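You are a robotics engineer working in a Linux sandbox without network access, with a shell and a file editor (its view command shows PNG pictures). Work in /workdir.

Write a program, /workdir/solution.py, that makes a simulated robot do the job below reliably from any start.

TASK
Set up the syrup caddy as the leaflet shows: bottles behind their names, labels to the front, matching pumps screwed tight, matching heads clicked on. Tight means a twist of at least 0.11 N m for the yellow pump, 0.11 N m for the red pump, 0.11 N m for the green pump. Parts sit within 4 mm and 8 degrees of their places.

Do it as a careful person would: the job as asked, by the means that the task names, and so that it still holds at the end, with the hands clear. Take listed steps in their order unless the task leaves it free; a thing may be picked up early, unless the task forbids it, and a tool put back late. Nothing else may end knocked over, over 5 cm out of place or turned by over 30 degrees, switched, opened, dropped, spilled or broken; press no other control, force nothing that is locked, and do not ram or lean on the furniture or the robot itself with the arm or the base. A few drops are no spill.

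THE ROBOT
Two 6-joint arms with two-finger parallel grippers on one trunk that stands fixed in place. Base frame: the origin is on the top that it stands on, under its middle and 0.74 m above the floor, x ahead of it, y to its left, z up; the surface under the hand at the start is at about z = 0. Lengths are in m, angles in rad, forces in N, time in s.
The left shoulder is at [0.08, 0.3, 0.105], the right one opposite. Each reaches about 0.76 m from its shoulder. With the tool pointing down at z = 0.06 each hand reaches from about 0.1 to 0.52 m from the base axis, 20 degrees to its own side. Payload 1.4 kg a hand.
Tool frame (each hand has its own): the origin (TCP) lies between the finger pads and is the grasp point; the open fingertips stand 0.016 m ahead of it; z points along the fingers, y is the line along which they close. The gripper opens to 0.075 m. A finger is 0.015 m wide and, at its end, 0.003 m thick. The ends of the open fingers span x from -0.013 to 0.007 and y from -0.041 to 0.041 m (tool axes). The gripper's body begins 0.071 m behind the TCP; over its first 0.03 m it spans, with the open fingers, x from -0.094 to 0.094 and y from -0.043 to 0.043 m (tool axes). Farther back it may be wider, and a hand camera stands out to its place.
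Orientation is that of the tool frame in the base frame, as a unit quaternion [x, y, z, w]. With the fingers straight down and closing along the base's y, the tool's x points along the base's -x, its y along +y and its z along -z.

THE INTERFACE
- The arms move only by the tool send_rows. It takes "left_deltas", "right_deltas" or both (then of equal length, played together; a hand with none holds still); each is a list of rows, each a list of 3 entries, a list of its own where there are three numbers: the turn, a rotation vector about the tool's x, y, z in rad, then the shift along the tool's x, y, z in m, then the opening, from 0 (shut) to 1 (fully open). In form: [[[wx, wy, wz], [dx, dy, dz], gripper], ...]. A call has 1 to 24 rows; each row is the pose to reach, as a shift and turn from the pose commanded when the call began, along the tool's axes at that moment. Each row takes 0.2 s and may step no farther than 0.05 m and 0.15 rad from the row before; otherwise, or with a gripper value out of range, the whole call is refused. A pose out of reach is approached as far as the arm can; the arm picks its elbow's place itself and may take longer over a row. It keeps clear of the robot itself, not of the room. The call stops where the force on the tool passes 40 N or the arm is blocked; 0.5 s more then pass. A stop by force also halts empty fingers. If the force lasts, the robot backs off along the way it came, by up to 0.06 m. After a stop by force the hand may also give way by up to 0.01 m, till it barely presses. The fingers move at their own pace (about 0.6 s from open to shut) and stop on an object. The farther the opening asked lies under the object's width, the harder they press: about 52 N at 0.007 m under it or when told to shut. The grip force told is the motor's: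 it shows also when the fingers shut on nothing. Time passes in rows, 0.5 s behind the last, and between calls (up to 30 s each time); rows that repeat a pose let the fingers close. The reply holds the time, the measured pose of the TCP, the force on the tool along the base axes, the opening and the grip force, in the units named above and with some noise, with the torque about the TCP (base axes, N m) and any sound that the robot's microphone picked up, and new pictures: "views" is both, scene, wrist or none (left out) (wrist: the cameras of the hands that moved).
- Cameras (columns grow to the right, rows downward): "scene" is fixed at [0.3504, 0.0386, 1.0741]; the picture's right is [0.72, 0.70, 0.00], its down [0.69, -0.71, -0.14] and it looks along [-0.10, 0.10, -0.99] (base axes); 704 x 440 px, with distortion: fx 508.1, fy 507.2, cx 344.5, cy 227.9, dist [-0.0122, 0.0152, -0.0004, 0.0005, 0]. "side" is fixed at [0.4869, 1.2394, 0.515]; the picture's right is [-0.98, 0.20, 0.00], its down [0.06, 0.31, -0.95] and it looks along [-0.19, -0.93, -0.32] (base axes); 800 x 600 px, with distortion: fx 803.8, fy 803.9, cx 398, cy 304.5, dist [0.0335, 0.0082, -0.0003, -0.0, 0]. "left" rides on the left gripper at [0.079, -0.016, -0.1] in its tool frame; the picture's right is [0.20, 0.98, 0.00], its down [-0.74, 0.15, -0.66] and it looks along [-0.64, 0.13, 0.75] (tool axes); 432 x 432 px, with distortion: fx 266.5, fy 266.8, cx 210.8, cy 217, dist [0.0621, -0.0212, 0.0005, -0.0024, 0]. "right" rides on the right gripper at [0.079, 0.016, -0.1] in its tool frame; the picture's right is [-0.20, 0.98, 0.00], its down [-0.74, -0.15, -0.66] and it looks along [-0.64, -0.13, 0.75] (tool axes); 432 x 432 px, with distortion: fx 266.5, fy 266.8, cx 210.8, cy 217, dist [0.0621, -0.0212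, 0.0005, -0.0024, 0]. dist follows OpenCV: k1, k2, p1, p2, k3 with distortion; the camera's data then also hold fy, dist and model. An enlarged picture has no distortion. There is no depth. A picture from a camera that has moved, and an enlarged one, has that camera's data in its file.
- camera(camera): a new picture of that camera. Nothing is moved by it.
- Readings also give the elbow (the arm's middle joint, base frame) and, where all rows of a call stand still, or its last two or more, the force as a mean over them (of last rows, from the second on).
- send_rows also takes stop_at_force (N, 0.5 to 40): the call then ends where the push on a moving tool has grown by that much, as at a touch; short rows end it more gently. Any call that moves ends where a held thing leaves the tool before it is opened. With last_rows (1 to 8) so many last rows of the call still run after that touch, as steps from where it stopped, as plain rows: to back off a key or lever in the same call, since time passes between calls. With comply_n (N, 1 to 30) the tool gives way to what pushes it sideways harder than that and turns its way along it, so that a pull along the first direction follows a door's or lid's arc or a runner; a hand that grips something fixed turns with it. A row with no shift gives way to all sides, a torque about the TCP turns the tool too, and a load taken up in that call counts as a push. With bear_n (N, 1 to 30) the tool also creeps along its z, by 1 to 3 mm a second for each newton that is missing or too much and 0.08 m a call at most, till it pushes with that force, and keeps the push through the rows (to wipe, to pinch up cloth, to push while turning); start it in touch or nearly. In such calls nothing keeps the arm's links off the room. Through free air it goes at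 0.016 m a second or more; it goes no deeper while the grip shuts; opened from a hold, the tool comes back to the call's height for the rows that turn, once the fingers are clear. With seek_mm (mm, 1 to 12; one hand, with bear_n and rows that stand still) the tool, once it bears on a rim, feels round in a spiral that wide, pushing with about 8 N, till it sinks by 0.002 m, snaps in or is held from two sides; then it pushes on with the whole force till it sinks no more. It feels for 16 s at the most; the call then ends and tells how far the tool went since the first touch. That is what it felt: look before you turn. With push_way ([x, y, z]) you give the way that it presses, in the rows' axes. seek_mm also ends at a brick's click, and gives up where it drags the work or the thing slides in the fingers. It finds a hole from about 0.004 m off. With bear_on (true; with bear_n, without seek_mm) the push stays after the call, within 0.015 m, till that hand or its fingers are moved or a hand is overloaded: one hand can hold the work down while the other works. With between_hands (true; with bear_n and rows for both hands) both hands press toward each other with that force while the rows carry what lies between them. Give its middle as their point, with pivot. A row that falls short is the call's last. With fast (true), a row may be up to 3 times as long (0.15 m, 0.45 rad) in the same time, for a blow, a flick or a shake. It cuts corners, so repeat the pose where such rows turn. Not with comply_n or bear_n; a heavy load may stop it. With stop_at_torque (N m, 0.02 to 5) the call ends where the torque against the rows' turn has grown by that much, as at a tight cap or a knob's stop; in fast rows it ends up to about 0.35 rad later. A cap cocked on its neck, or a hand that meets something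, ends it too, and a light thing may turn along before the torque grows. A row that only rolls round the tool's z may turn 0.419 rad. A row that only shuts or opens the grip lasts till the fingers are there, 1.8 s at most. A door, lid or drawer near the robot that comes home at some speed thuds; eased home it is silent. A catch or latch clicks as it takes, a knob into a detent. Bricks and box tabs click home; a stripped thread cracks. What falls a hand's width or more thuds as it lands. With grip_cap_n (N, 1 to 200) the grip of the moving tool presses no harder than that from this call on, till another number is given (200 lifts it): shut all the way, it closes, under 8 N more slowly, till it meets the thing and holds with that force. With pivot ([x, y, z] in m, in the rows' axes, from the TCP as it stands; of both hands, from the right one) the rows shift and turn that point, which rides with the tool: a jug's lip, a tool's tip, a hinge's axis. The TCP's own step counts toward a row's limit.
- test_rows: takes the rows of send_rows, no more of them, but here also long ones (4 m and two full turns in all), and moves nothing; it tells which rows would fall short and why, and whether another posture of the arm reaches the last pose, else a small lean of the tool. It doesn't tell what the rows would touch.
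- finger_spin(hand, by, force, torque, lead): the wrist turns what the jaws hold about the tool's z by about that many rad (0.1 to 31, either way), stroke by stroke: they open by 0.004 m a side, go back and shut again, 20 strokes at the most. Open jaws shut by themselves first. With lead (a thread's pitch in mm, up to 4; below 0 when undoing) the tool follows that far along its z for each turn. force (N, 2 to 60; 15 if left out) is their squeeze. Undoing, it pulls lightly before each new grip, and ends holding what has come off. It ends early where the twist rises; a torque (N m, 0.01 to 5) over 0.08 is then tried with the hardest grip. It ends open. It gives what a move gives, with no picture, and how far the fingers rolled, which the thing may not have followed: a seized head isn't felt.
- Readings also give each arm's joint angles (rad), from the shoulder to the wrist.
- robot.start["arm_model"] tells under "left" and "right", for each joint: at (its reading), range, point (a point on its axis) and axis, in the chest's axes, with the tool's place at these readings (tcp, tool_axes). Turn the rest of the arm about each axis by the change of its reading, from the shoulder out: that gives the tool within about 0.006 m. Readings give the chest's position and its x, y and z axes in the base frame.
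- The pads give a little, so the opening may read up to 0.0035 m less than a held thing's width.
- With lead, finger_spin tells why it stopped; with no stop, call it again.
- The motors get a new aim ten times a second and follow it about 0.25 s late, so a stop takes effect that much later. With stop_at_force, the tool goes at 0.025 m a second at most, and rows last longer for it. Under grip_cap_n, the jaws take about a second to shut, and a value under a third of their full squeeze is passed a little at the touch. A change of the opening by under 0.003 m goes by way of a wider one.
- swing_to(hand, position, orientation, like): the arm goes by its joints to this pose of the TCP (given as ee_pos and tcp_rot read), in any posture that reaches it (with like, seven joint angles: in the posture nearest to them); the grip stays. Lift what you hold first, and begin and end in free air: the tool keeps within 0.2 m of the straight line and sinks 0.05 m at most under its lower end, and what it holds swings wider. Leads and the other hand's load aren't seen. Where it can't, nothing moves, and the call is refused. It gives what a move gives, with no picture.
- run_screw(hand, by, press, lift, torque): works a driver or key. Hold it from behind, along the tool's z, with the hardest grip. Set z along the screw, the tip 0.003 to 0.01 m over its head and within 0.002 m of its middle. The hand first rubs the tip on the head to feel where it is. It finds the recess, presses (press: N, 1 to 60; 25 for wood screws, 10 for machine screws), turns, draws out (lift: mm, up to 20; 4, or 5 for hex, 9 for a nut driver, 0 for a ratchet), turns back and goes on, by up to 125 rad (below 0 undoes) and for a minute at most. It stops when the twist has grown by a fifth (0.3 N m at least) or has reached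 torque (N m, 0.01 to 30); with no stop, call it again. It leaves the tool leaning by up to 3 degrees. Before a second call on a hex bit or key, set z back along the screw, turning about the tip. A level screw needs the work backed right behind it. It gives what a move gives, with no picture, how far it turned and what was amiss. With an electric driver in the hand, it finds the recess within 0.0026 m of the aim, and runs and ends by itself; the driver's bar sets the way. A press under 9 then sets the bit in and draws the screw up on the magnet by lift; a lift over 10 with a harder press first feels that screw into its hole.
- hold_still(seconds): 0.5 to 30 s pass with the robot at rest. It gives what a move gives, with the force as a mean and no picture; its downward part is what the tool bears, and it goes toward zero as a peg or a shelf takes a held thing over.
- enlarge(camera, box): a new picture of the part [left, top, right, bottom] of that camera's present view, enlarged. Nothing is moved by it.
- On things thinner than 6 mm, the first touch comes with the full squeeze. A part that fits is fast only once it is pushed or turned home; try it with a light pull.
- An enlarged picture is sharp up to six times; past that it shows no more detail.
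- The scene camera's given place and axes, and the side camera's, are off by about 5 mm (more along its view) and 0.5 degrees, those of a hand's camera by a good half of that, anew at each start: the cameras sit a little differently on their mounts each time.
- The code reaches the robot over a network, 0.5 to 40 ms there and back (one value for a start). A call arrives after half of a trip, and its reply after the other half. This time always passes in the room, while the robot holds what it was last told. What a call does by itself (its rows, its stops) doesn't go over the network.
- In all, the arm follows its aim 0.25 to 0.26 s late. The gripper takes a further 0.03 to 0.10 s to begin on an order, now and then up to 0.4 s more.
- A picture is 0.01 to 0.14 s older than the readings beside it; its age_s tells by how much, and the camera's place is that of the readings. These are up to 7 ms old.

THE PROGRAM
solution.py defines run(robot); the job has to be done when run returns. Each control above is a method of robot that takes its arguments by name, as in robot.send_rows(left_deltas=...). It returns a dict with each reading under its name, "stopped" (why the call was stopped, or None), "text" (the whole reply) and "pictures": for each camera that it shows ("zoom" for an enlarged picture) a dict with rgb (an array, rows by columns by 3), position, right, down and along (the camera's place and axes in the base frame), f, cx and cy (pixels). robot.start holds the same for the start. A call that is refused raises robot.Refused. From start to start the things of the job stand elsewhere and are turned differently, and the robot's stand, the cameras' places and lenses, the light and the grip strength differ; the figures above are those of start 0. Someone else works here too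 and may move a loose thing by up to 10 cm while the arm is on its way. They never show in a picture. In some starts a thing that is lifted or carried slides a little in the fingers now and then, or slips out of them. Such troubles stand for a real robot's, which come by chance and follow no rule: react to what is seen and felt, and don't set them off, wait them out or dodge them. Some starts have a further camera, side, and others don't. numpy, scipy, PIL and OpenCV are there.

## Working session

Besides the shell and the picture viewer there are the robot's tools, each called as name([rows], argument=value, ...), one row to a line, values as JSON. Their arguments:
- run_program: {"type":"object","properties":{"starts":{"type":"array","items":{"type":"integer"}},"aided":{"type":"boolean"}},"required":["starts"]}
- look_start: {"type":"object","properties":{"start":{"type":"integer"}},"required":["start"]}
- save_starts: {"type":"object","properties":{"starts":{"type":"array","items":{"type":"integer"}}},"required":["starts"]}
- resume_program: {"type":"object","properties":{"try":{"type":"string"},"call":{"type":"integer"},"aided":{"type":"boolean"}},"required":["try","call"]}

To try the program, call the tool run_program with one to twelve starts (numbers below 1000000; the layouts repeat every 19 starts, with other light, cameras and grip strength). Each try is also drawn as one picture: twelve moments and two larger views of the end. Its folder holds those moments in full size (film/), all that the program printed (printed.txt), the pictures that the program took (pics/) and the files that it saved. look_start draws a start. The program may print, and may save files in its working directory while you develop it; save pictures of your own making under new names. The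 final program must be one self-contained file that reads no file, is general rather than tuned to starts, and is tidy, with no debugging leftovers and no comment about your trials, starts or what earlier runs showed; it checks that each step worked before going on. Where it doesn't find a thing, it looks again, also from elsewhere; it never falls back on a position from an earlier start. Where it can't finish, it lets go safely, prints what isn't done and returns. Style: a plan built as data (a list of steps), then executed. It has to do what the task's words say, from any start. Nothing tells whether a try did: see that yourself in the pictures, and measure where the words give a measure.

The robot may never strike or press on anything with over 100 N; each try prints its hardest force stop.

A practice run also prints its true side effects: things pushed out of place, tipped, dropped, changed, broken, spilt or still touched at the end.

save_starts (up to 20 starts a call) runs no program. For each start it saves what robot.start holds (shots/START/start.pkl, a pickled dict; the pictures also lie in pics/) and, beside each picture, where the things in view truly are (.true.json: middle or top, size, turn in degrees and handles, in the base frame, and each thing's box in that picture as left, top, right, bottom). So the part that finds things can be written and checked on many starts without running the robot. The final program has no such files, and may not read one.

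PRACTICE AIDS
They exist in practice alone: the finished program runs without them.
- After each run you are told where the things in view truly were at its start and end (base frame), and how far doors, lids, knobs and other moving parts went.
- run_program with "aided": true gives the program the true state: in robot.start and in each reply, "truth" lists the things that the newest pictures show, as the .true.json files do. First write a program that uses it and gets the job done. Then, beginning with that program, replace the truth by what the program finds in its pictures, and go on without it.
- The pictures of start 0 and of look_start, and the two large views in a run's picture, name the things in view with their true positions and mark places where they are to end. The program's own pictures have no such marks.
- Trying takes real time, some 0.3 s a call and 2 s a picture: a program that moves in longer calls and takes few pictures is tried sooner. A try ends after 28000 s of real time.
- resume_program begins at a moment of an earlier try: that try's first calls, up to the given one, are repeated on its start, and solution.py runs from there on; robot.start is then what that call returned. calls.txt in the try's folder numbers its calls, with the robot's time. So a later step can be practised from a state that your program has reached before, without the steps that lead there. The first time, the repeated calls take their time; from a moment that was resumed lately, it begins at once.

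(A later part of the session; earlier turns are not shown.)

```bash
cd /workdir/dev/src; cat 30_vision.py 35_reading.py
```

```text
# ---------------------------------------------------------------- fitting outlines to pictures

# How each paint shows in the logarithms of red, green and blue.
PAINT_AXES = np.array([[0.4, 0.6, -1.0], [1.0, -0.8, -0.2], [-1.0, 1.0, 0.0], [-0.2, -0.2, -0.2], [-1.3, 0.1, 1.5],
                       [0.33, 0.33, 0.33]], np.float32)
WHITE, ANY = PAINTS.index('white'), PAINTS.index('any')
LEAST_POINTS = 12


def logs(rgb):
    return np.log(rgb + np.float32(14))


class View:
    """A picture without distortion, and the pose that its camera reports."""

    def __init__(self, picture):
        self.f, self.centre = picture['f'], np.array([picture['cx'], picture['cy']])
        self.rgb = picture['rgb']
        self.size = np.array(self.rgb.shape[1::-1])
        if picture.get('dist') is not None:
            lens = np.array([[self.f, 0, picture['cx']], [0, self.f, picture['cy']], [0, 0, 1]])
            given = lens.copy()
            given[1, 1] = picture.get('fy', self.f)
            maps = cv2.initUndistortRectifyMap(given, np.array(picture['dist'], float), None, lens,
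                                               tuple(self.size), cv2.CV_32FC1)
            self.rgb = cv2.remap(self.rgb, *maps, cv2.INTER_CUBIC, borderMode=cv2.BORDER_REPLICATE)
        self.smooth = cv2.GaussianBlur(self.rgb.astype(np.float32), (0, 0), 0.8)
        axes = np.array([picture['right'], picture['down'], picture['along']]).T
        self.told = pose(Rotation.from_matrix(axes).as_matrix(), picture['position'])
        self.slopes = {}

    def remade(self, rgb, f, centre):
        view = copy.copy(self)
        view.rgb, view.f, view.centre, view.size, view.slopes = rgb, f, centre, np.array(rgb.shape[1::-1]), {}
        view.smooth = cv2.GaussianBlur(rgb.astype(np.float32), (0, 0), 0.8)
        return view

    def around(self, pixels, border):
        """The part of the view around these pixels."""
        low = np.clip(pixels.min(0) - border, 0, self.size - 8).astype(int)
        high = np.clip(pixels.max(0) + border, low + 8, self.size).astype(int)
        return self.remade(self.rgb[low[1]:high[1], low[0]:high[0]], self.f, self.centre - low)

    def patched(self, parts, zoom):
        """The view blown up, with enlarged views of its parts laid over it."""
        rgb = cv2.resize(self.rgb, None, fx=zoom, fy=zoom, interpolation=cv2.INTER_CUBIC)
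        f, centre = self.f * zoom, (self.centre + 0.5) * zoom - 0.5
        for part in parts:
            warp = np.c_[np.eye(2) * f / part.f, centre - part.centre * f / part.f]
            below = cv2.warpAffine(rgb, warp, tuple(part.size), flags=cv2.WARP_INVERSE_MAP, borderMode=cv2.BORDER_REPLICATE)
            matched = cv2.convertScaleAbs(part.rgb, alpha=below.mean() / part.rgb.mean())
            cv2.warpAffine(matched, warp, rgb.shape[1::-1], rgb, cv2.INTER_LINEAR, cv2.BORDER_TRANSPARENT)
        return self.remade(rgb, f, centre)

    def pixels(self, camera, points):
        local = (points - camera[:3, 3]) @ camera[:3, :3]
        return local[..., :2] / np.maximum(local[..., 2:], 1e-5) * self.f + self.centre

    def inside(self, pixels, border=2):
        return ((pixels >= border) & (pixels < self.size - 1 - border)).all(-1)

    def span(self, camera, at, length):
        """The angle that a length at that pose spans, with some pixels added."""
        return length / norm(at[:3, 3] - camera[:3, 3]) + 1.5 / self.f

    def shows(self, camera, points, others):
        """Whether each point lies in the picture and is hidden by none of the other things."""
        return self.inside(self.pixels(camera, points), 4) & ~hidden(camera[:3, 3], points, others)

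    def nearest(self, pixels, stride=1):
        column, row = np.moveaxis(np.clip(np.rint(pixels / stride), 0, (self.size - 1) // stride).astype(int), -1, 0)
        return row, column

    def sample(self, pixels):
        pixels = pixels.astype(np.float32)
        return cv2.remap(self.smooth, pixels[..., 0], pixels[..., 1], cv2.INTER_LINEAR,
                         borderMode=cv2.BORDER_REPLICATE)

    def edges(self, pixels, normals, paints, reach):
        """Offsets along each normal, and how much each offset looks like a step off that paint."""
        offsets = np.arange(-np.ceil(reach) - 2.5, np.ceil(reach) + 2.6, 0.5)
        line = pixels[:, None] + offsets[:, None] * normals[:, None]
        side = 1.5 * normals[:, None, ::-1] * [1, -1]
        colours = (self.sample(line - side) + self.sample(line) + self.sample(line + side)) / 3
        tone = np.einsum('nsc,nc->ns', logs(colours), PAINT_AXES[paints])
        fitting = np.where(paints[:, None] == ANY, 1, np.clip((tone[:, :-8] - tone[:, 8:]) / 0.15, 0, 1))
        steep = norm(colours[:, 5:-3] - colours[:, 3:-5], axis=-1)
        before, here, after = steep[:, :-2], steep[:, 1:-1], steep[:, 2:]
        peak = (here > before) & (here >= after)
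        exact = offsets[5:-5] + 0.25 * (before - after) / np.minimum(before - 2 * here + after, -1e-6)
        return np.where(peak, exact, 0), peak * fitting[:, 1:-1] * here ** 2 / (here ** 2 + 7.0 ** 2), here

    def agreement(self, pixels, normals, paints, blur):
        """How well the picture shows an edge of that paint and direction at each of these pixels (0 to 1)."""
        stride = max(int(blur / 1.4), 1)
        if blur not in self.slopes:
            tones = cv2.GaussianBlur(logs(self.smooth), (0, 0), blur)[::stride, ::stride] @ PAINT_AXES.T
            slopes = np.stack(np.gradient(tones, axis=(1, 0)), -1) * np.float32(2.5 * np.hypot(blur, 1.2) / stride)
            tinted = norm(slopes[:, :, WHITE], axis=-1) > norm(slopes[:, :, ANY], axis=-1)
            slopes[tinted, ANY], self.slopes[blur] = slopes[tinted, WHITE], slopes
        slope = self.slopes[blur][(*self.nearest(pixels, stride), paints)]
        fall = -(slope * normals).sum(-1)
        fall = np.where(paints == ANY, abs(fall), fall)
        steep = norm(slope, axis=-1) + 1e-6
        return np.clip(fall / steep, 0, 1) ** 4 * steep / (steep + 0.12) * self.inside(pixels)


def image_normals(camera, normals):
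    return unit((normals @ camera[:3, :3])[..., :2])


class Fit:
    """The poses of a camera and of things that put the things' outlines on the edges in its views.

    doubt is the joint covariance of the poses given; reach is how far off, in rad, an edge may be at most.
    With guess, a pose of the first thing, the fit begins there.
    support tells for each thing the share of its edge points that were met; merit rates the whole fit likewise.
    """

    def __init__(self, views, camera, things, doubt, others, reach, guess=None):
        self.camera, self.things = camera, [thing.moved(thing.at) for thing in things]
        first, prior = [camera] + [thing.at for thing in things], inv(doubt)
        self.covariance, self.doubt, self.reach = doubt, doubt, reach
        self.support, self.merit = {thing.name: 0.0 for thing in things}, 0.0
        if guess is not None:
            self.things[0].local = guess
        self.nudges = self.moved_from(first)
        for span in (1.0, 0.5, 0.25, 0.1):
            if not self.gather(views, others, span):
                break
            step = self.solve(prior, self.nudges)
            self.camera = nudge(self.camera, step[:6])
            for i, thing in enumerate(self.things, 1):
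                thing.correct(step[6 * i:6 * i + 6])
            self.nudges = self.moved_from(first)

    def moved_from(self, poses):
        return np.concatenate([twist(a, b) for a, b in zip(poses, [self.camera] + [thing.at for thing in self.things])])

    def gather(self, views, others, span):
        """Edge candidates around every outline point, and how the poses move those points."""
        eye, self.batches = self.camera[:3, 3], []
        sharpest = sorted(views, key=lambda view: -view.f)
        for i, thing in enumerate(self.things, 1):
            gap = max(5 * norm(thing.at[:3, 3] - eye) / sharpest[0].f, 0.0012)
            blockers = [other for other in self.things if other is not thing] + list(others)
            points, normals, paints, trusts, parts = thing.outline(eye, gap, blockers)
            left = np.ones(len(points), bool)
            for view in sharpest:
                pixels = view.pixels(self.camera, points)
                use = left & view.inside(pixels, 4)
                left &= ~use
                if not use.any():
                    continue
                P, N = points[use], normals[use]
                depth = (P - eye) @ self.camera[:3, 2]
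                scale = view.f / depth / norm((N @ self.camera[:3, :3])[:, :2], axis=1)
                J = np.zeros((len(P), 6 * len(self.things) + 6))
                J[:, :6] = -np.c_[N, np.cross(P - eye, N)]
                J[:, 6 * i:6 * i + 6] = np.c_[N, np.cross(P - thing.at[:3, 3], N)]
                noise = np.hypot(0.45, 0.00012 * scale)
                unsure = 3 * np.sqrt(((J @ self.doubt) * J).sum(1)) + 0.0015
                reach = np.maximum(span * np.minimum(unsure * scale, self.reach * view.f), 4 * noise)
                found = view.edges(pixels[use], image_normals(self.camera, N), paints[use], reach.max())
                self.batches.append(dict(name=thing.name, J=J * scale[:, None], edges=found, noise=noise, reach=reach,
                                         trust=trusts[use], part=parts[use], view=view, points=P, normals=N, scale=scale))
        return bool(self.batches)

    def solve(self, prior, moved):
        """A robust least-squares step; each round picks the edge nearest to where the outline then lies."""
        step = np.zeros(len(moved))
        for tight in (0.6, 0.45, 0.35, 0.28, 0.22):
            A, b = prior.copy(), -prior @ moved
            for batch in self.batches:
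                offsets, likeness, steep = batch['edges']
                width = np.maximum(tight * batch['reach'], 1.5 * batch['noise'])
                miss = offsets - (batch['J'] @ step)[:, None]
                merit = likeness * steep ** 0.5 / (1 + (miss / width[:, None]) ** 2)
                pick = np.arange(len(miss)), merit.argmax(1)
                batch['miss'], batch['like'] = miss[pick], likeness[pick]
                weight = batch['trust'] * batch['like'] / (1 + (miss[pick] / width) ** 2) ** 2 / batch['noise'] ** 2 / 6
                A += (batch['J'].T * weight) @ batch['J']
                b += (batch['J'].T * weight) @ offsets[pick]
            step = np.linalg.solve(A, b)
        self.covariance = inv(A)
        names = np.concatenate([[batch['name']] * len(batch['miss']) for batch in self.batches])
        trust, like, miss, noise = (np.concatenate([batch[key] for batch in self.batches])
                                    for key in ('trust', 'like', 'miss', 'noise'))
        for name in set(names):
            mine = trust * (names == name)
            self.support[name] = mine @ ((like > 0.35) & (abs(miss) < 3 * noise)) / max(mine.sum(), LEAST_POINTS)
        self.merit = trust @ (np.minimum(like / 0.5, 1) / (1 + (miss / noise / 2.5) ** 4)) / max(trust.sum(), LEAST_POINTS)
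        return step


def sharpest_view(views, camera, point):
    """The most enlarged view that shows the point."""
    return max(views, key=lambda view: view.f * view.inside(view.pixels(camera, point)))


def likely_poses(view, camera, thing, others, starts, doubt, keep=3):
    """Of the poses that doubt scatters round each start, a few different ones that agree best with the view."""
    eye, random, found = camera[:3, 3], np.random.default_rng(0), []
    scale = view.f / norm(starts[0][:3, 3] - eye)
    marks = np.vstack([solid.points[::5] for solid in thing.solids()])
    width = np.sqrt(np.linalg.eigvalsh(doubt[:3, :3]).max()) * scale
    for start in starts:
        near = view.around(view.pixels(camera, place(start, marks)), 4 * width + 30)
        points, normals, paints, trusts, _ = thing.moved(start).outline(eye, max(5 / scale, 0.002), others)
        use = near.inside(near.pixels(camera, points), -10)
        use &= np.cumsum(use) % (use.sum() // 160 + 1) == 0
        if not use.any():
            continue
        points, normals, paints, trusts = points[use], image_normals(camera, normals[use]), paints[use], trusts[use]
        nudges = np.zeros((1, 6))
        for share, count in ((1.3, 900), (0.4, 400), (0.15, 300)):
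            nudges = np.resize(nudges, (count, 6)) + share * random.multivariate_normal(np.zeros(6), doubt, count)
            pixels = near.pixels(camera, place(nudge(start, nudges) @ inv(start), points))
            blur = 2.0 ** np.clip(np.floor(np.log2(0.3 * share * width)), 0, 3)
            scores = near.agreement(pixels, normals, paints, blur) @ trusts / max(trusts.sum(), LEAST_POINTS)
            best = distinct(pixels, scores, 2 * blur, 12)
            nudges = nudges[best]
        found += [(score, nudge(start, way)) for score, way in zip(scores[best], nudges)]
    if not found:
        return []
    scores, poses = map(np.array, zip(*found))
    return list(poses[distinct(view.pixels(camera, place(poses, marks)), scores, max(3, 0.001 * scale), keep)])


def open_pixels(view, camera, things):
    """A mask of the view that leaves out its rim and these things."""
    mask = np.zeros(view.size[::-1], np.uint8)
    mask[2:-2, 2:-2] = 1
    for thing in things:
        for solid in thing.solids():
            points = place(thing.at, solid.middle + (solid.points - solid.middle) * (1 + solid.radius / solid.half.min()))
            depths = (points - camera[:3, 3]) @ camera[:3, 2]
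            if (depths > 0.02).sum() > 2:
                hull = cv2.convexHull(view.pixels(camera, points[depths > 0.02]).astype(np.int32))
                cv2.fillConvexPoly(mask, hull, 0)
                cv2.polylines(mask, [hull], True, 0, int(0.008 * view.f / depths.max()) + 1)
    return mask


def sweep(view, camera, thing, spots, stances, step, mask, keep):
    """Of all the stances at all the spots, a step apart, a few different ones whose outlines agree best with the view."""
    eye, found = camera[:3, 3], []
    distance = np.median(norm(spots - eye, axis=1))
    blur = max(np.round(0.45 * step * view.f / distance), 1)
    cells = np.floor(spots[:, :2] / (0.18 * distance)) @ [1, 1000]
    for cell in np.unique(cells):
        mine = spots[cells == cell]
        middle = mine.mean(0)
        for stance in stances:
            points, normals, paints, trusts, _ = thing.moved(shift(middle) @ stance).outline(eye, step)
            use = slice(None, None, len(points) // 70 + 1)
            pixels = view.pixels(camera, points[use] + (mine - middle)[:, None])
            weights = mask[view.nearest(pixels)] * trusts[use]
            agreed = (view.agreement(pixels, image_normals(camera, normals[use]), paints[use], blur) * weights).sum(1)
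            scores = agreed / (0.7 * weights.sum(1) + 0.3 * trusts[use].sum())
            found += [(scores[k], shift(mine[k]) @ stance) for k in np.argsort(-scores)[:3]]
    scores, poses = map(np.array, zip(*found))
    marks = view.pixels(camera, place(poses, thing.solids()[0].points[::4]))
    return list(poses[distinct(marks, scores, 2.5 * step * view.f / distance, keep)])


def sweep_print(view, camera, thing, spots, stances, step, mask, keep):
    """Like sweep, for the leaflet: the poses in which its face covers most fine print and least plain ground."""
    grey = logs(view.smooth).mean(2)
    busy = cv2.blur((abs(grey - cv2.GaussianBlur(grey, (0, 0), 2.5)) > 0.03).astype(np.float32), (7, 7))
    busy = np.where(mask, np.minimum(busy / 0.3, 1) - 0.4, 0.15)
    face = thing.parts[0].centre + thing.parts[0].half * np.mgrid[-0.93:0.93:14j, 0:1, -0.9:0.9:10j].reshape(3, -1).T
    poses = pose(p=spots)[:, None] @ stances
    poses = poses[(poses[..., :3, 1] * unit(spots)[:, None]).sum(-1) > 0]
    scores = np.concatenate([busy[view.nearest(view.pixels(camera, place(some, face)))].sum(1) for some in np.array_split(poses, 20)])
    return list(poses[distinct(place(poses, face[::9]), scores, 2.5 * step, keep)])


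def distinct(pixels, scores, apart, count):
    """Indices of the best sets of pixels that lie some way from each other."""
    chosen, order = [], np.argsort(-scores)[:40 * count]
    while len(order) and len(chosen) < count:
        chosen.append(order[0])
        order = order[norm(pixels[order] - pixels[order[0]], axis=-1).mean(1) > apart]
    return chosen


def aim_camera(view, camera, things, others, reach, roll):
    """The camera turned, within reach and roll (rad), so that the things' outlines agree best with the view."""
    eye = camera[:3, 3]
    rows = [thing.outline(eye, 8 * norm(thing.at[:3, 3] - eye) / view.f,
                          [other for other in things if other is not thing] + list(others)) for thing in things]
    points, normals, paints, trusts = (np.concatenate([row[k] for row in rows]) for k in range(4))
    use = view.inside(view.pixels(camera, points), -0.5 * reach * view.f)
    if not use.any():
        return camera
    use &= np.cumsum(use) % (use.sum() // 350 + 1) == 0
    blur = max(1.5, round(reach * view.f / 12))
    steps = np.arange(-reach, reach * 1.01, 1.5 * blur / view.f)
    rolls = np.linspace(-roll, roll, 2 * int(roll * 120 / blur) + 1) if roll * 120 >= blur else [0.0]
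    turns = np.stack(np.meshgrid(steps, steps, rolls), -1).reshape(-1, 3)
    turns = Rotation.from_rotvec(turns).as_matrix()
    local = ((points[use] - eye) @ camera[:3, :3]) @ turns
    pixels = local[..., :2] / np.maximum(local[..., 2:], 1e-3) * view.f + view.centre
    score = view.agreement(pixels, image_normals(camera, normals[use]), paints[use], blur) @ trusts[use]
    return camera @ pose(turns[score.argmax()])


# ---------------------------------------------------------------- reading labels and names

LABELLED, BLANK = 0.25, 0.15
HUES = np.array([[0.25, 1.0], [1.15, 0.15], [-0.55, 0.45], [0.05, 0.05]])
TINTS = np.array([[0.15, 0.99], [0.98, -0.17], [-0.93, 0.37]])


def face_colours(views, camera, at, depth, xs, zs, others):
    """The colours on a grid (mm) over the face toward -y of a frame, or None if the views don't show it well."""
    x, z = np.meshgrid(xs, zs)
    points = place(at, np.c_[x.ravel(), np.full(x.size, -depth), z.ravel()] * MM)
    view, eye = sharpest_view(views, camera, points.mean(0)), camera[:3, 3]
    pixels = view.pixels(camera, points)
    if unit(eye - points.mean(0)) @ -at[:3, 1] < 0.25 or norm(pixels[-len(xs)] - pixels[0]) < 0.35 * np.ptp(zs):
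        return None
    if (view.inside(pixels) & ~hidden(eye, points, others, 0.002)).mean() < 0.85:
        return None
    return logs(view.sample(pixels.reshape(*x.shape, 2)))


def label_score(views, camera, bottle, face, others):
    """How much a face of the bottle looks like a white field between two coloured bands; nan if it isn't seen."""
    at = bottle.at @ pose(rot(2, face * np.pi / 2))
    colours = face_colours(views, camera, at, 25, np.arange(-14, 15, 2), np.arange(30, 76), others)
    if colours is None:
        return np.nan
    tone = np.convolve(np.median(colours @ PAINT_AXES[COLOURS.index(bottle.colour)], 1), np.ones(3) / 3, 'same')
    slips = np.arange(-3, 4)
    return np.minimum(tone[6 + slips] - tone[13 + slips], tone[40 + slips] - tone[33 + slips]).max()


def hue_of(colours):
    """The index of the nearest of the three colours and grey, for logarithms of red, green and blue."""
    return norm(-np.diff(colours)[..., None, :] - HUES, axis=-1).argmin(-1)


def has_colour(view, camera, thing, others, table):
    """Whether the thing's own colour, rather than another or the table's, lies just inside its outline."""
    points, normals, paints, *_ = thing.outline(camera[:3, 3], 0.002, others)
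    pixels = view.pixels(camera, (points - 0.0025 * normals)[paints < len(COLOURS)])
    pixels = pixels[view.inside(pixels)]
    if not len(pixels):
        return False
    tints = (np.diff(table) - np.diff(logs(view.sample(pixels[None])[0]))) @ TINTS.T
    shares = np.bincount(tints.argmax(1), tints.max(1) > 0.17, len(COLOURS)) / len(pixels)
    return COLOURS[shares.argmax()] == thing.colour and shares.max() > 0.25


def plate_colours(views, camera, caddy, side, others):
    """What each of the three places for a name shows on one long side of the caddy: a hue, or -1 if it isn't seen."""
    at = caddy.at @ pose(rot(2, side * np.pi))
    found = [face_colours(views, camera, at, 40, np.arange(-32, 33, 4) + x, np.arange(12, 31, 2), others) for x in (-90, 0, 90)]
    return np.array([-1 if colours is None else np.bincount(hue_of(colours).ravel()).argmax() for colours in found])
```

```bash
cd /workdir/dev/src; cat 40_arm.py 50_paths.py
```

```text
# ---------------------------------------------------------------- the arms

SHOULDERS = {'left': (0.06, 0.3, 0.105), 'right': (0.06, -0.3, 0.105)}
JOINT_AXES = (2, 1, 1, 1, 0, 2)
JOINT_PLACES = ((0, 0, 0), (0.02, 0, 0), (0, 0, 0.264), (0.245, 0, 0.06), (0, 0, -0.074), (0, 0, 0))
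JOINT_ZEROS = np.array([0, 0, 90, 90, 0, 0]) * DEG
LOWEST = np.array([-2.58, -1.535, 0.42, -1.535, -1.535, -2.059])
HIGHEST = np.array([2.58, 2.059, 3.054, 1.535, 1.535, 2.059])
TOOL = pose(np.diag([-1.0, 1.0, -1.0]), (-0.044, 0, -0.1663))
FULL_OPENING = 0.075
FULL_SQUEEZE = 200
STICKING = np.array([0.18, 0.55, 0.45, 0.22, 0.32, 0.18]) * DEG
SAGGING = np.array([0.15, 0.4, 0.4, 0.3, 0.3, 0.15]) * DEG
STIFFNESS = np.array([80, 80, 80, 10, 10, 10.0])
JOINT_OFFSETS = np.array([0.6, 0.8, 0.8, 3.0, 3.0, 3.5]) * DEG
JOINT_PLAY = np.array([0.15, 0.15, 0.15, 0.25, 0.25, 0.25]) * DEG
# The robot keeps these points of a hand (its body, its camera) so far from the cores of the two arm bases and the post.
GUARDED = np.array([(-0.018, 0, -0.077), (0.079, 0, -0.1)])
CORES = np.array([(0.06, 0.3, 0), (0.06, -0.3, 0), (0, 0, 0)])[:, None]
CORE_SIZES = np.array([(0, 0.021, 0.075), (0, 0.021, 0.075), (0, 0, 0.13)])[:, None]
KEPT_OFF = np.array([(0.133, 0.09), (0.133, 0.09), (0.125, 0.095)])


def link_frames(shoulder, q):
    """The frames of the six links and of the tool, for one posture or many."""
    frames = [shoulder]
    for joint, (axis, at) in enumerate(zip(JOINT_AXES, JOINT_PLACES)):
        frames.append(frames[-1] @ pose(rot(axis, q[..., joint] - JOINT_ZEROS[joint]), at))
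    return frames[1:] + [frames[-1] @ TOOL]


def solve_joints(shoulder, tool):
    """The posture with the elbow up that puts the tool there; not a number where it is too far."""
    wrist = inv(shoulder) @ tool @ inv(TOOL)
    x, y, z = np.moveaxis(wrist[..., :3, 3], -1, 0)
    heading = np.arctan2(y, x)
    R = rot(2, -heading) @ wrist[..., :3, :3]
    pitch = np.arctan2(R[..., 0, 2], R[..., 2, 2])
    out, up = np.hypot(x, y) - 0.02 + 0.074 * np.sin(pitch), z + 0.074 * np.cos(pitch)
    upper, fore = 0.264, np.hypot(0.245, 0.06)
    cosine = (out ** 2 + up ** 2 - upper ** 2 - fore ** 2) / (2 * upper * fore)
    bend = np.where(abs(cosine) < 0.995, np.arccos(np.clip(cosine, -1, 1)), np.nan)
    lift = np.arctan2(out, up) - np.arctan2(fore * np.sin(bend), upper + fore * np.cos(bend))
    elbow = bend + np.arctan2(0.06, 0.245)
    return np.stack([heading, lift, elbow, pitch + np.pi - lift - elbow, np.arcsin(np.clip(-R[..., 1, 2], -1, 1)),
                     np.arctan2(R[..., 1, 0], R[..., 1, 1])], -1)


def slack(q):
    """How far a posture keeps from the joints' ends."""
    return np.nan_to_num(np.minimum(q - LOWEST, HIGHEST - q).min(-1), nan=-1.0)


def tool_pose(p, yaw, tilt):
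    """Fingers down, closing level and across the heading yaw, and tilted forward along it."""
    return pose(rot(2, yaw) @ rot(1, -np.asarray(tilt)) @ TOOL[:3, :3], p)


class Trouble(Exception):
    """A step can't go on as planned."""


class Lead:
    """How far each motor's aim has to lie beyond its joint: a sag that drifts, and friction along the way it turns."""

    def __init__(self):
        self.parts, self.way = np.c_[np.zeros(6), STICKING], np.zeros(6)
        self.P = np.c_[SAGGING, 0.3 * STICKING][:, :, None] ** 2 * np.eye(2)

    def ahead(self, step):
        self.way = np.where(abs(step) > 0.0005, np.sign(step), self.way)
        self.P[:, 0, 0] += SAGGING ** 2 * norm(step)
        return self.parts[:, 0] + self.parts[:, 1] * self.way

    def load(self):
        self.P[:, 0, 0] += (2 * SAGGING) ** 2

    def learn(self, lead):
        H = np.c_[np.ones(6), self.way]
        PH = np.einsum('jab,jb->ja', self.P, H)
        gain = PH / ((PH * H).sum(1) + (0.12 * STICKING) ** 2 + (1 - abs(self.way)) * STICKING ** 2)[:, None]
        self.parts += gain * (lead - (self.parts * H).sum(1))[:, None]
        self.parts = np.clip(self.parts, np.c_[np.full(6, -0.05), 0.3 * STICKING], np.c_[np.full(6, 0.05), 2.5 * STICKING])
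        self.P -= gain[:, :, None] * PH[:, None]
        self.P += np.c_[0.1 * SAGGING, 0.04 * STICKING][:, :, None] ** 2 * np.eye(2)


class Arm(Body):
    """One arm. As a body it is the true tool frame: the joint readings plus the errors learnt from pictures."""

    def __init__(self, robot, hand, belief):
        self.robot, self.hand, self.belief = robot, hand, belief
        self.home, self.side = shift(SHOULDERS[hand]), 1 if hand == 'left' else -1
        self.parent, self.errors, self.q = Body(self.home), np.zeros(12), None
        self.lead, self.asked, self.gap, self.heard, self.parked = Lead(), FULL_OPENING, None, '', False
        self.camera, self.fingers = Body(), Thing('fingers', parts=[])
        self.lens, self.refused = View(robot.start['pictures'][hand]), np.zeros((0, 4, 4))
        self.foot = Thing('foot', local=shift(self.home[:3, 3] * [1, 1, 0]))
        belief.reset(self.parent, spread(6, 4, 0.5, 0.3))
        belief.reset(self, np.eye(12))
        self.read(robot.start)
        self.aim = self.nominal(self.q)
        self.mount = inv(self.aim) @ self.lens.told
        self.forget_errors()

    def forget_errors(self):
        self.belief.reset(self, np.diag(np.r_[JOINT_OFFSETS, JOINT_PLAY] ** 2))
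        self.correct(-self.errors)
        self.belief.put(self.camera, self, self.mount, spread(2.5, 2.5, 0.35, 0.35))
        self.belief.put(self.fingers, self, np.eye(4), spread(0.2, 0.2, 0.3, 0.3))

    def frames(self, q):
        return link_frames(self.parent.at, q + self.errors[:6] + self.errors[6:])

    def joints(self, tool):
        return solve_joints(self.parent.at, tool) - self.errors[:6] - self.errors[6:]

    def eased(self, tools):
        """Postures for these poses, with the fingers tipped outward as far as the wrist needs it."""
        x, y, _ = (tools[:, :3, 3] - self.home[:3, 3]).T
        heading = rot(2, np.arctan2(y, x))[:, None]
        tipped = heading @ rot(1, -np.arange(0, 45) * DEG) @ np.swapaxes(heading, -1, -2) @ tools[:, None, :3, :3]
        q = self.joints(pose(tipped, tools[:, None, :3, 3]))
        return q[np.arange(len(q)), (slack(q) > 0.03).argmax(1)]

    def nominal(self, q):
        return link_frames(self.home, q)[-1]

    def jacobian(self, q):
        *links, tool = self.frames(q)
        axes = np.array([frame[:3, axis] for frame, axis in zip(links, JOINT_AXES)])
        return np.c_[np.cross(axes, [tool[:3, 3] - frame[:3, 3] for frame in links]), axes].T

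    def effect(self):
        return np.tile(self.jacobian(self.q), 2)

    def correct(self, error):
        self.errors = self.errors + error
        self.local = link_frames(np.eye(4), self.q + self.errors[:6] + self.errors[6:])[-1]

    def links(self, q=None):
        frames = self.frames(self.q if q is None else q)
        return [Thing(kind, local=frames[k]) for kind, k in (('upper arm', 1), ('forearm', 2), ('wrist', 3), ('hand', 6))]

    def read(self, reply):
        """Take over the readings of a reply."""
        a = reply[f'{self.hand}_joint angles']
        q = np.array([-self.side * a[0], a[1], a[3], a[4], self.side * (a[5] - np.pi / 2), self.side * a[6]])
        finer = solve_joints(self.home, pose(self.nominal(q)[:3, :3], reply[f'{self.hand}_ee_pos']))
        q = finer if abs(finer - q).max() < 0.02 else q
        if self.q is not None:
            kept = np.exp(-norm(q - self.q) / 0.8)
            self.errors[6:] *= kept
            self.belief.fade(self.belief.rows[self][6:], kept, np.diag((1 - kept ** 2) * JOINT_PLAY ** 2))
        self.q, self.reply = q, reply
        self.correct(0)
        if reply[f'{self.hand}_opening'] != self.gap:
            self.gap = reply[f'{self.hand}_opening']
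            self.fingers.parts = fingers(self.gap)

    def rows(self, aims):
        return [[Rotation.from_matrix(step[:3, :3]).as_rotvec().tolist(), step[:3, 3].tolist(),
                 float(np.clip(self.asked / FULL_OPENING, 0, 1))] for step in inv(self.aim) @ aims]

    def send(self, aims, **options):
        """One call with these motor poses as its rows."""
        trail = np.vstack([self.aim[None], aims])
        self.read(self.robot.send_rows(**{f'{self.hand}_deltas': self.rows(aims)}, **options))
        self.aim = self.nominal(self.q) if self.reply['stopped'] else aims[-1]
        self.heard += ' '.join(line for line in self.reply['text'].split('\n') if line.startswith('heard'))
        if 'out of reach' in self.reply['text']:
            reached = norm(trail[:, :3, 3] - self.nominal(self.q)[:3, 3], axis=1).argmin()
            self.refused = np.vstack([self.refused, trail[reached + 1:reached + 2]])
            self.rest(trail[:max(reached, 1)])
            raise Trouble(f'the {self.hand} arm fell short of a pose')
        return self.reply

    def guard_gap(self, q, leeway=0.0):
        """About how far these postures are from those that the robot forbids, or has refused before."""
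        points = place(self.nominal(q), GUARDED)[:, None]
        gaps = (norm(np.maximum(abs(points - CORES) - CORE_SIZES, 0), axis=-1) - KEPT_OFF).min((1, 2)) + leeway
        return np.minimum(gaps, norm(points - place(self.refused, GUARDED), axis=-1).max(-1).min(-1, initial=1) - 0.008)

    def allows(self, tool):
        """Whether the robot would let the hand take this pose, and one a little worse."""
        around = self.joints(pose(p=rot(2, np.arange(8) * np.pi / 4) @ [0.003, 0, 0]) @ tool)
        gaps = np.nan_to_num(self.guard_gap(around), nan=1.0)
        rows = {f'{self.hand}_deltas': self.rows(self.nominal(np.nan_to_num(around[[gaps.argmin()]])))}
        return gaps.min() > 0.05 or 'no clear posture' not in self.robot.test_rows(**rows)['text']

    def rest(self, trail):
        """Set the aim anew, where the hand is or else back along its trail, after a call that has left it unknown."""
        here = self.nominal(np.clip(self.q + self.lead.parts[:, 0], LOWEST + 0.01, HIGHEST - 0.01))
        self.lead.way = np.zeros(6)
        for aim in [here, *trail[::-1]]:
            try:
                self.read(self.robot.swing_to(hand=self.hand, position=aim[:3, 3].tolist(),
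                                              orientation=Rotation.from_matrix(aim[:3, :3]).as_quat().tolist()))
            except self.robot.Refused:
                continue
            self.aim = aim
            return

    def grip(self, opening, squeeze=FULL_SQUEEZE):
        self.asked = opening
        self.lead.load()
        self.send(self.aim[None], grip_cap_n=squeeze)

    def pace(self, path, step):
        """Postures along a path, a row's length apart, with a gentle start and end."""
        tools = self.nominal(path)
        turns = Rotation.from_matrix(tools[1:, :3, :3] @ np.swapaxes(tools[:-1, :3, :3], 1, 2)).magnitude()
        lengths = np.maximum(norm(np.diff(tools[:, :3, 3], axis=0), axis=1) / step, turns / min(0.11, 6 * step))
        passed = np.r_[0, np.cumsum(np.maximum(lengths, abs(np.diff(path, axis=0)).max(1) / 0.16) + 1e-9)]
        count = int(passed[-1] + 2) if passed[-1] > 0.5 else 1
        speeds = np.minimum(1, np.minimum(np.arange(count) + 0.7, count - np.arange(count) - 0.3) / 1.2)
        marks = np.cumsum(speeds) / speeds.sum() * passed[-1]
        return np.stack([np.interp(marks, passed, path[:, joint]) for joint in range(6)], -1)

    def follow(self, path, step=0.03, free=True, **options):
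        """Move through these postures, leading each joint by its sag and by its friction."""
        corners = np.vstack([self.q, path])
        if not np.isfinite(corners).all():
            raise Trouble(f'the {self.hand} arm does not reach that far')
        path = np.vstack([corners[:1]] + [np.linspace(a, b, int(abs(b - a).max() / 0.03) + 2)[1:]
                                          for a, b in zip(corners, corners[1:])])
        before, aims, self.heard, self.parked = self.q, [self.aim], '', False
        for q in self.pace(path, step):
            command, before = np.clip(q + self.lead.ahead(q - before), LOWEST + 0.002, HIGHEST - 0.002), q
            aims.extend(between(aims[-1], self.nominal(command), 0.048, 0.145))
        aims = np.array(aims[1:] + aims[-1:] * 4)
        for first in range(0, len(aims), 24):
            if self.send(aims[first:first + 24], **options)['stopped']:
                raise Trouble(f'the {self.hand} arm was stopped: {self.reply["stopped"]}')
        if free:
            self.lead.learn(command - self.q)

    def straining(self, q, force):
        """The posture to ask for so that the tool, held at q, pushes straight down with this force."""
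        return q - force * self.jacobian(q)[2] / STIFFNESS

    def settle(self, goal, within=0.0006, body=None):
        """Creep up on a pose of the tool, or of what it holds."""
        body = body or self
        for _ in range(4):
            miss = twist(body.at, goal)
            if max(norm(miss[:3]), 0.05 * norm(miss[3:])) < within:
                break
            self.follow(self.joints(goal @ inv(body.at) @ self.at)[None])


# ---------------------------------------------------------------- keeping clear, and finding paths

def beads(*lines):
    """Spheres (x, y, z, radius; mm) strung along lines, each given by its two ends and their number."""
    return np.vstack([np.linspace(a, b, count) for a, b, count in lines]) * MM


FINGER_BEADS = beads(((5, 1.5, 14.5, 1.5), (2, 5, -22, 5), 6), ((-5, 1.5, 14.5, 1.5), (-35, 4, -22, 4), 6),
                     ((-1, 8, -32, 8), (-4, 13, -48, 13), 2), ((-42, 5, -32, 6), (-84, 10, -54, 9), 4),
                     ((-14, 4, -8, 4), (-32, 11, -46, 11), 3))
LINK_BEADS = {
    1: beads(((0, 0, 0.0, 46), (0, 0, 264, 46), 5)),
    2: beads(((40, 0, 60, 42), (245, 0, 60, 42), 5)),
    3: beads(((0, 0, 0, 42), (0, 0, -74, 38), 3), ((40, 0, -74, 36), (72, 0, -74, 37), 2)),
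    6: beads(*[((x, -48, -71, 16), (x, 48, -71, 16), 5) for x in (-80, -55, -30, -4)],
             ((-44, 0, -112, 33), (-44, 0, -140, 33), 2), ((-80, 0, -100, 20), (-80, 0, -110, 20), 1),
             ((0, 0, -122, 14), (60, 0, -110, 20), 4)),
}
CAMERA_BEAD = beads(((0, 0, -8, 24), (0, 0, -8, 24), 1))
LOAD_BEADS = {
    'bottle': beads(*[((x, y, 8, 8), (x, y, 83, 8), 6) for x in (-17.5, 0, 17.5) for y in (-17.5, 0, 17.5) if x or y],
                    ((0, 0, 108, 17), (0, 0, 108, 17), 1)),
    'pump': beads(((0, 0, -89, 3), (0, 0, -26, 3), 10), ((0, 0, -15, 8), (0, 0, -7, 8), 2),
                  *[((x, y, 6, 6), (x, y, 14, 6), 2) for x, y in ((-11, 0), (11, 0), (0, -11), (0, 11))]),
    'head': beads(((0, 0, 11, 11), (0, 0, 11, 11), 1), ((0, -16, 16, 4), (0, -32, 16, 4), 3)),
}
FAR = 0.05
FLATTEST = 100 * DEG


class Room:
    """What one arm, with its opening and its load, has to keep clear of; floor is a height that the hand stays above.

    leeway lets the hand come nearer to the robot's own body, where the robot is then asked whether it allows that.
    """

    def __init__(self, arm, things, opening, load=None, hold=None, floor=0.0, leeway=0.0):
        self.arm, self.floor, self.leeway = arm, floor, leeway
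        self.things = [(inv(thing.at), thing.solids()) for thing in things]
        jaw = FINGER_BEADS + [0, opening / 2, 0, 0]
        hand = [LINK_BEADS[6], jaw, jaw * [1, -1, 1, 1], self.carried(arm.camera.local, CAMERA_BEAD)]
        if load is not None:
            hand.append(self.carried(hold, LOAD_BEADS[load.kind]))
        self.beads = {**LINK_BEADS, 6: np.vstack(hand)}
        self.radii = np.concatenate([spheres[:, 3] for spheres in self.beads.values()])

    @staticmethod
    def carried(at, spheres):
        return np.c_[place(at, spheres[:, :3]), spheres[:, 3]]

    def clearance(self, q):
        """The least gap, up to FAR, in each of these postures; below zero also where the joints can't do it."""
        gaps, able = np.full(len(q), -1.0), (slack(q) > 0) & (q[:, 1:4].sum(1) > FLATTEST)
        if not able.any():
            return gaps
        frames = self.arm.frames(q[able])
        centres = np.concatenate([place(frames[k], spheres[:, :3]) for k, spheres in self.beads.items()], 1)
        points, radii = centres.reshape(-1, 3), np.tile(self.radii, len(centres))
        hand = len(self.beads[6])
        free = points[:, 2] - radii
        free.reshape(len(centres), -1)[:, -hand:] -= self.floor
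        for back, solids in self.things:
            local = place(back, points)
            for solid in solids:
                near = np.flatnonzero((abs(local - solid.centre) < solid.half + 0.046 + FAR).all(1))
                if len(near):
                    free[near] = np.minimum(free[near], solid.distance(local[near]) - radii[near])
        own = place(inv(frames[1]), centres[:, -hand:])
        own[..., 2] -= np.clip(own[..., 2], 0, 0.264)
        body = norm(own, axis=-1) - self.radii[-hand:] - 0.05
        overhead = place(inv(frames[0]), frames[4][:, None, :3, 3])[..., 0]
        free = np.c_[free.reshape(len(centres), -1), 3 * body, 3 * (overhead - 0.035), self.arm.guard_gap(q[able], self.leeway)]
        gaps[able] = np.minimum(free.min(1), FAR)
        return gaps


def find_path(room, start, goal, postures, bounds, scale, margin, rounds, rises=()):
    """Postures along a clear way between two points of some space, or None.

    postures turns points into joint angles; scale turns their differences into metres, roughly.
    Where the straight way is blocked, each of the rises is tried at both ends, and then random ways.
    """
    ends = np.array([start, goal])
    given = np.maximum(room.clearance(postures(ends)), -0.02) - 0.001
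    random = np.random.default_rng(0)

    def line(a, b):
        return np.linspace(a, b, int(norm((b - a) * scale) / 0.008) + 2)

    def clear(a, b):
        """The part of the line from a toward b that is clear."""
        points = line(a, b)
        needed = np.minimum((given + 0.3 * np.maximum(norm((points[:, None] - ends) * scale, axis=-1) - 0.01, 0)).min(1), margin)
        for first in range(0, len(points), 24):
            bad = np.flatnonzero(room.clearance(postures(points[first:first + 24])) < needed[first:first + 24])
            if len(bad):
                return points[:first + bad[0]], False
        return points, True

    def grow(tree, toward):
        nearest = min(tree, key=lambda branch: norm((branch[-1] - toward) * scale))
        points, whole = clear(nearest[-1], toward)
        if len(points) > 2 or whole:
            tree.append(nearest + [points[-1] if whole else points[int(0.8 * (len(points) - 1))]])
        return whole

    trees = [[start]], [[goal]]
    met = grow(trees[0], goal) and grow(trees[1], goal)
    for rise in rises:
        met = met or grow(trees[0], start + rise) and grow(trees[1], goal + rise) and grow(trees[0], goal + rise)
    for turn in range(rounds):
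        if met:
            break
        mine, other = trees[turn % 2], trees[1 - turn % 2]
        count, wild = len(mine), random.uniform(*bounds)
        grow(mine, ends[turn % 2] + (wild - ends[turn % 2]) * random.choice([0.15, 0.4, 1, 1]))
        met = len(mine) > count and grow(other, mine[-1][-1])
    if not met:
        return None
    way = trees[0][-1] + trees[1][-1][-2::-1]
    for _ in range(40 * (len(way) > 3)):
        points = np.vstack([line(a, b)[:-1] for a, b in zip(way, way[1:])] + [goal])
        legs = np.concatenate([np.full(len(line(a, b)) - 1, k) for k, (a, b) in enumerate(zip(way, way[1:]))] + [[len(way) - 2]])
        i, j = np.sort(random.integers(0, len(points), 2))
        if legs[i] < legs[j] and clear(points[i], points[j])[1]:
            way = way[:legs[i] + 1] + [points[i], points[j]] + way[legs[j] + 1:]
    return postures(np.vstack([line(a, b) for a, b in zip(way, way[1:])]))


def joint_path(room, start, goal, margin, rounds=400):
    """A way from one posture to another."""
    low, high = np.minimum(start, goal), np.maximum(start, goal)
    bounds = (np.minimum(low, [low[0] - 0.4, -0.9, 0.7, 0.2, -0.3, low[5] - 0.5]),
              np.maximum(high, [high[0] + 0.4, 0.6, 1.9, 1.5, 0.3, high[5] + 0.5]))
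    return find_path(room, start, goal, lambda q: q, bounds, np.array([0.35, 0.35, 0.35, 0.25, 0.17, 0.12]), margin, rounds)


def load_path(room, thing, hold, start, goal, margin, rounds=400):
    """A way for a held thing. An upright bottle stays so; its points are heading, reach, height and twist."""
    arm, foot = room.arm, room.arm.home[:3, 3] * [1, 1, 0]
    ends = arm.joints(np.array([start, goal]) @ inv(hold))
    if slack(ends[1]) < 0 or np.isnan(ends).any():
        return None
    if thing.stance != 'bottle':
        return joint_path(room, *ends, margin, rounds)

    def postures(points):
        heading, reach, height, turn = points.T
        spots = foot + np.c_[reach * np.cos(heading), reach * np.sin(heading), height]
        return arm.joints(upright(spots, heading + turn - across) @ inv(hold))

    def point(at):
        x, y, z = at[:3, 3] - foot
        return np.array([np.arctan2(y, x), np.hypot(x, y), z, wrap(yaw_of(at) + across - np.arctan2(y, x))])

    across = np.arctan2(-hold[1, 0], hold[1, 1])
    ends = np.array([point(start), point(goal)])
    low, high = ends.min(0), ends.max(0)
    bounds = [low[0] - 0.4, 0.14, low[2], -2.0], [high[0] + 0.4, high[1] + 0.06, 0.24, 2.0]
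    rises = np.outer([0.03, 0.1, 0.14, 0.17], [0, 0, 1, 0])
    return find_path(room, *ends, postures, bounds, np.array([0.35, 1, 1, 0.12]), margin, rounds, rises)
```

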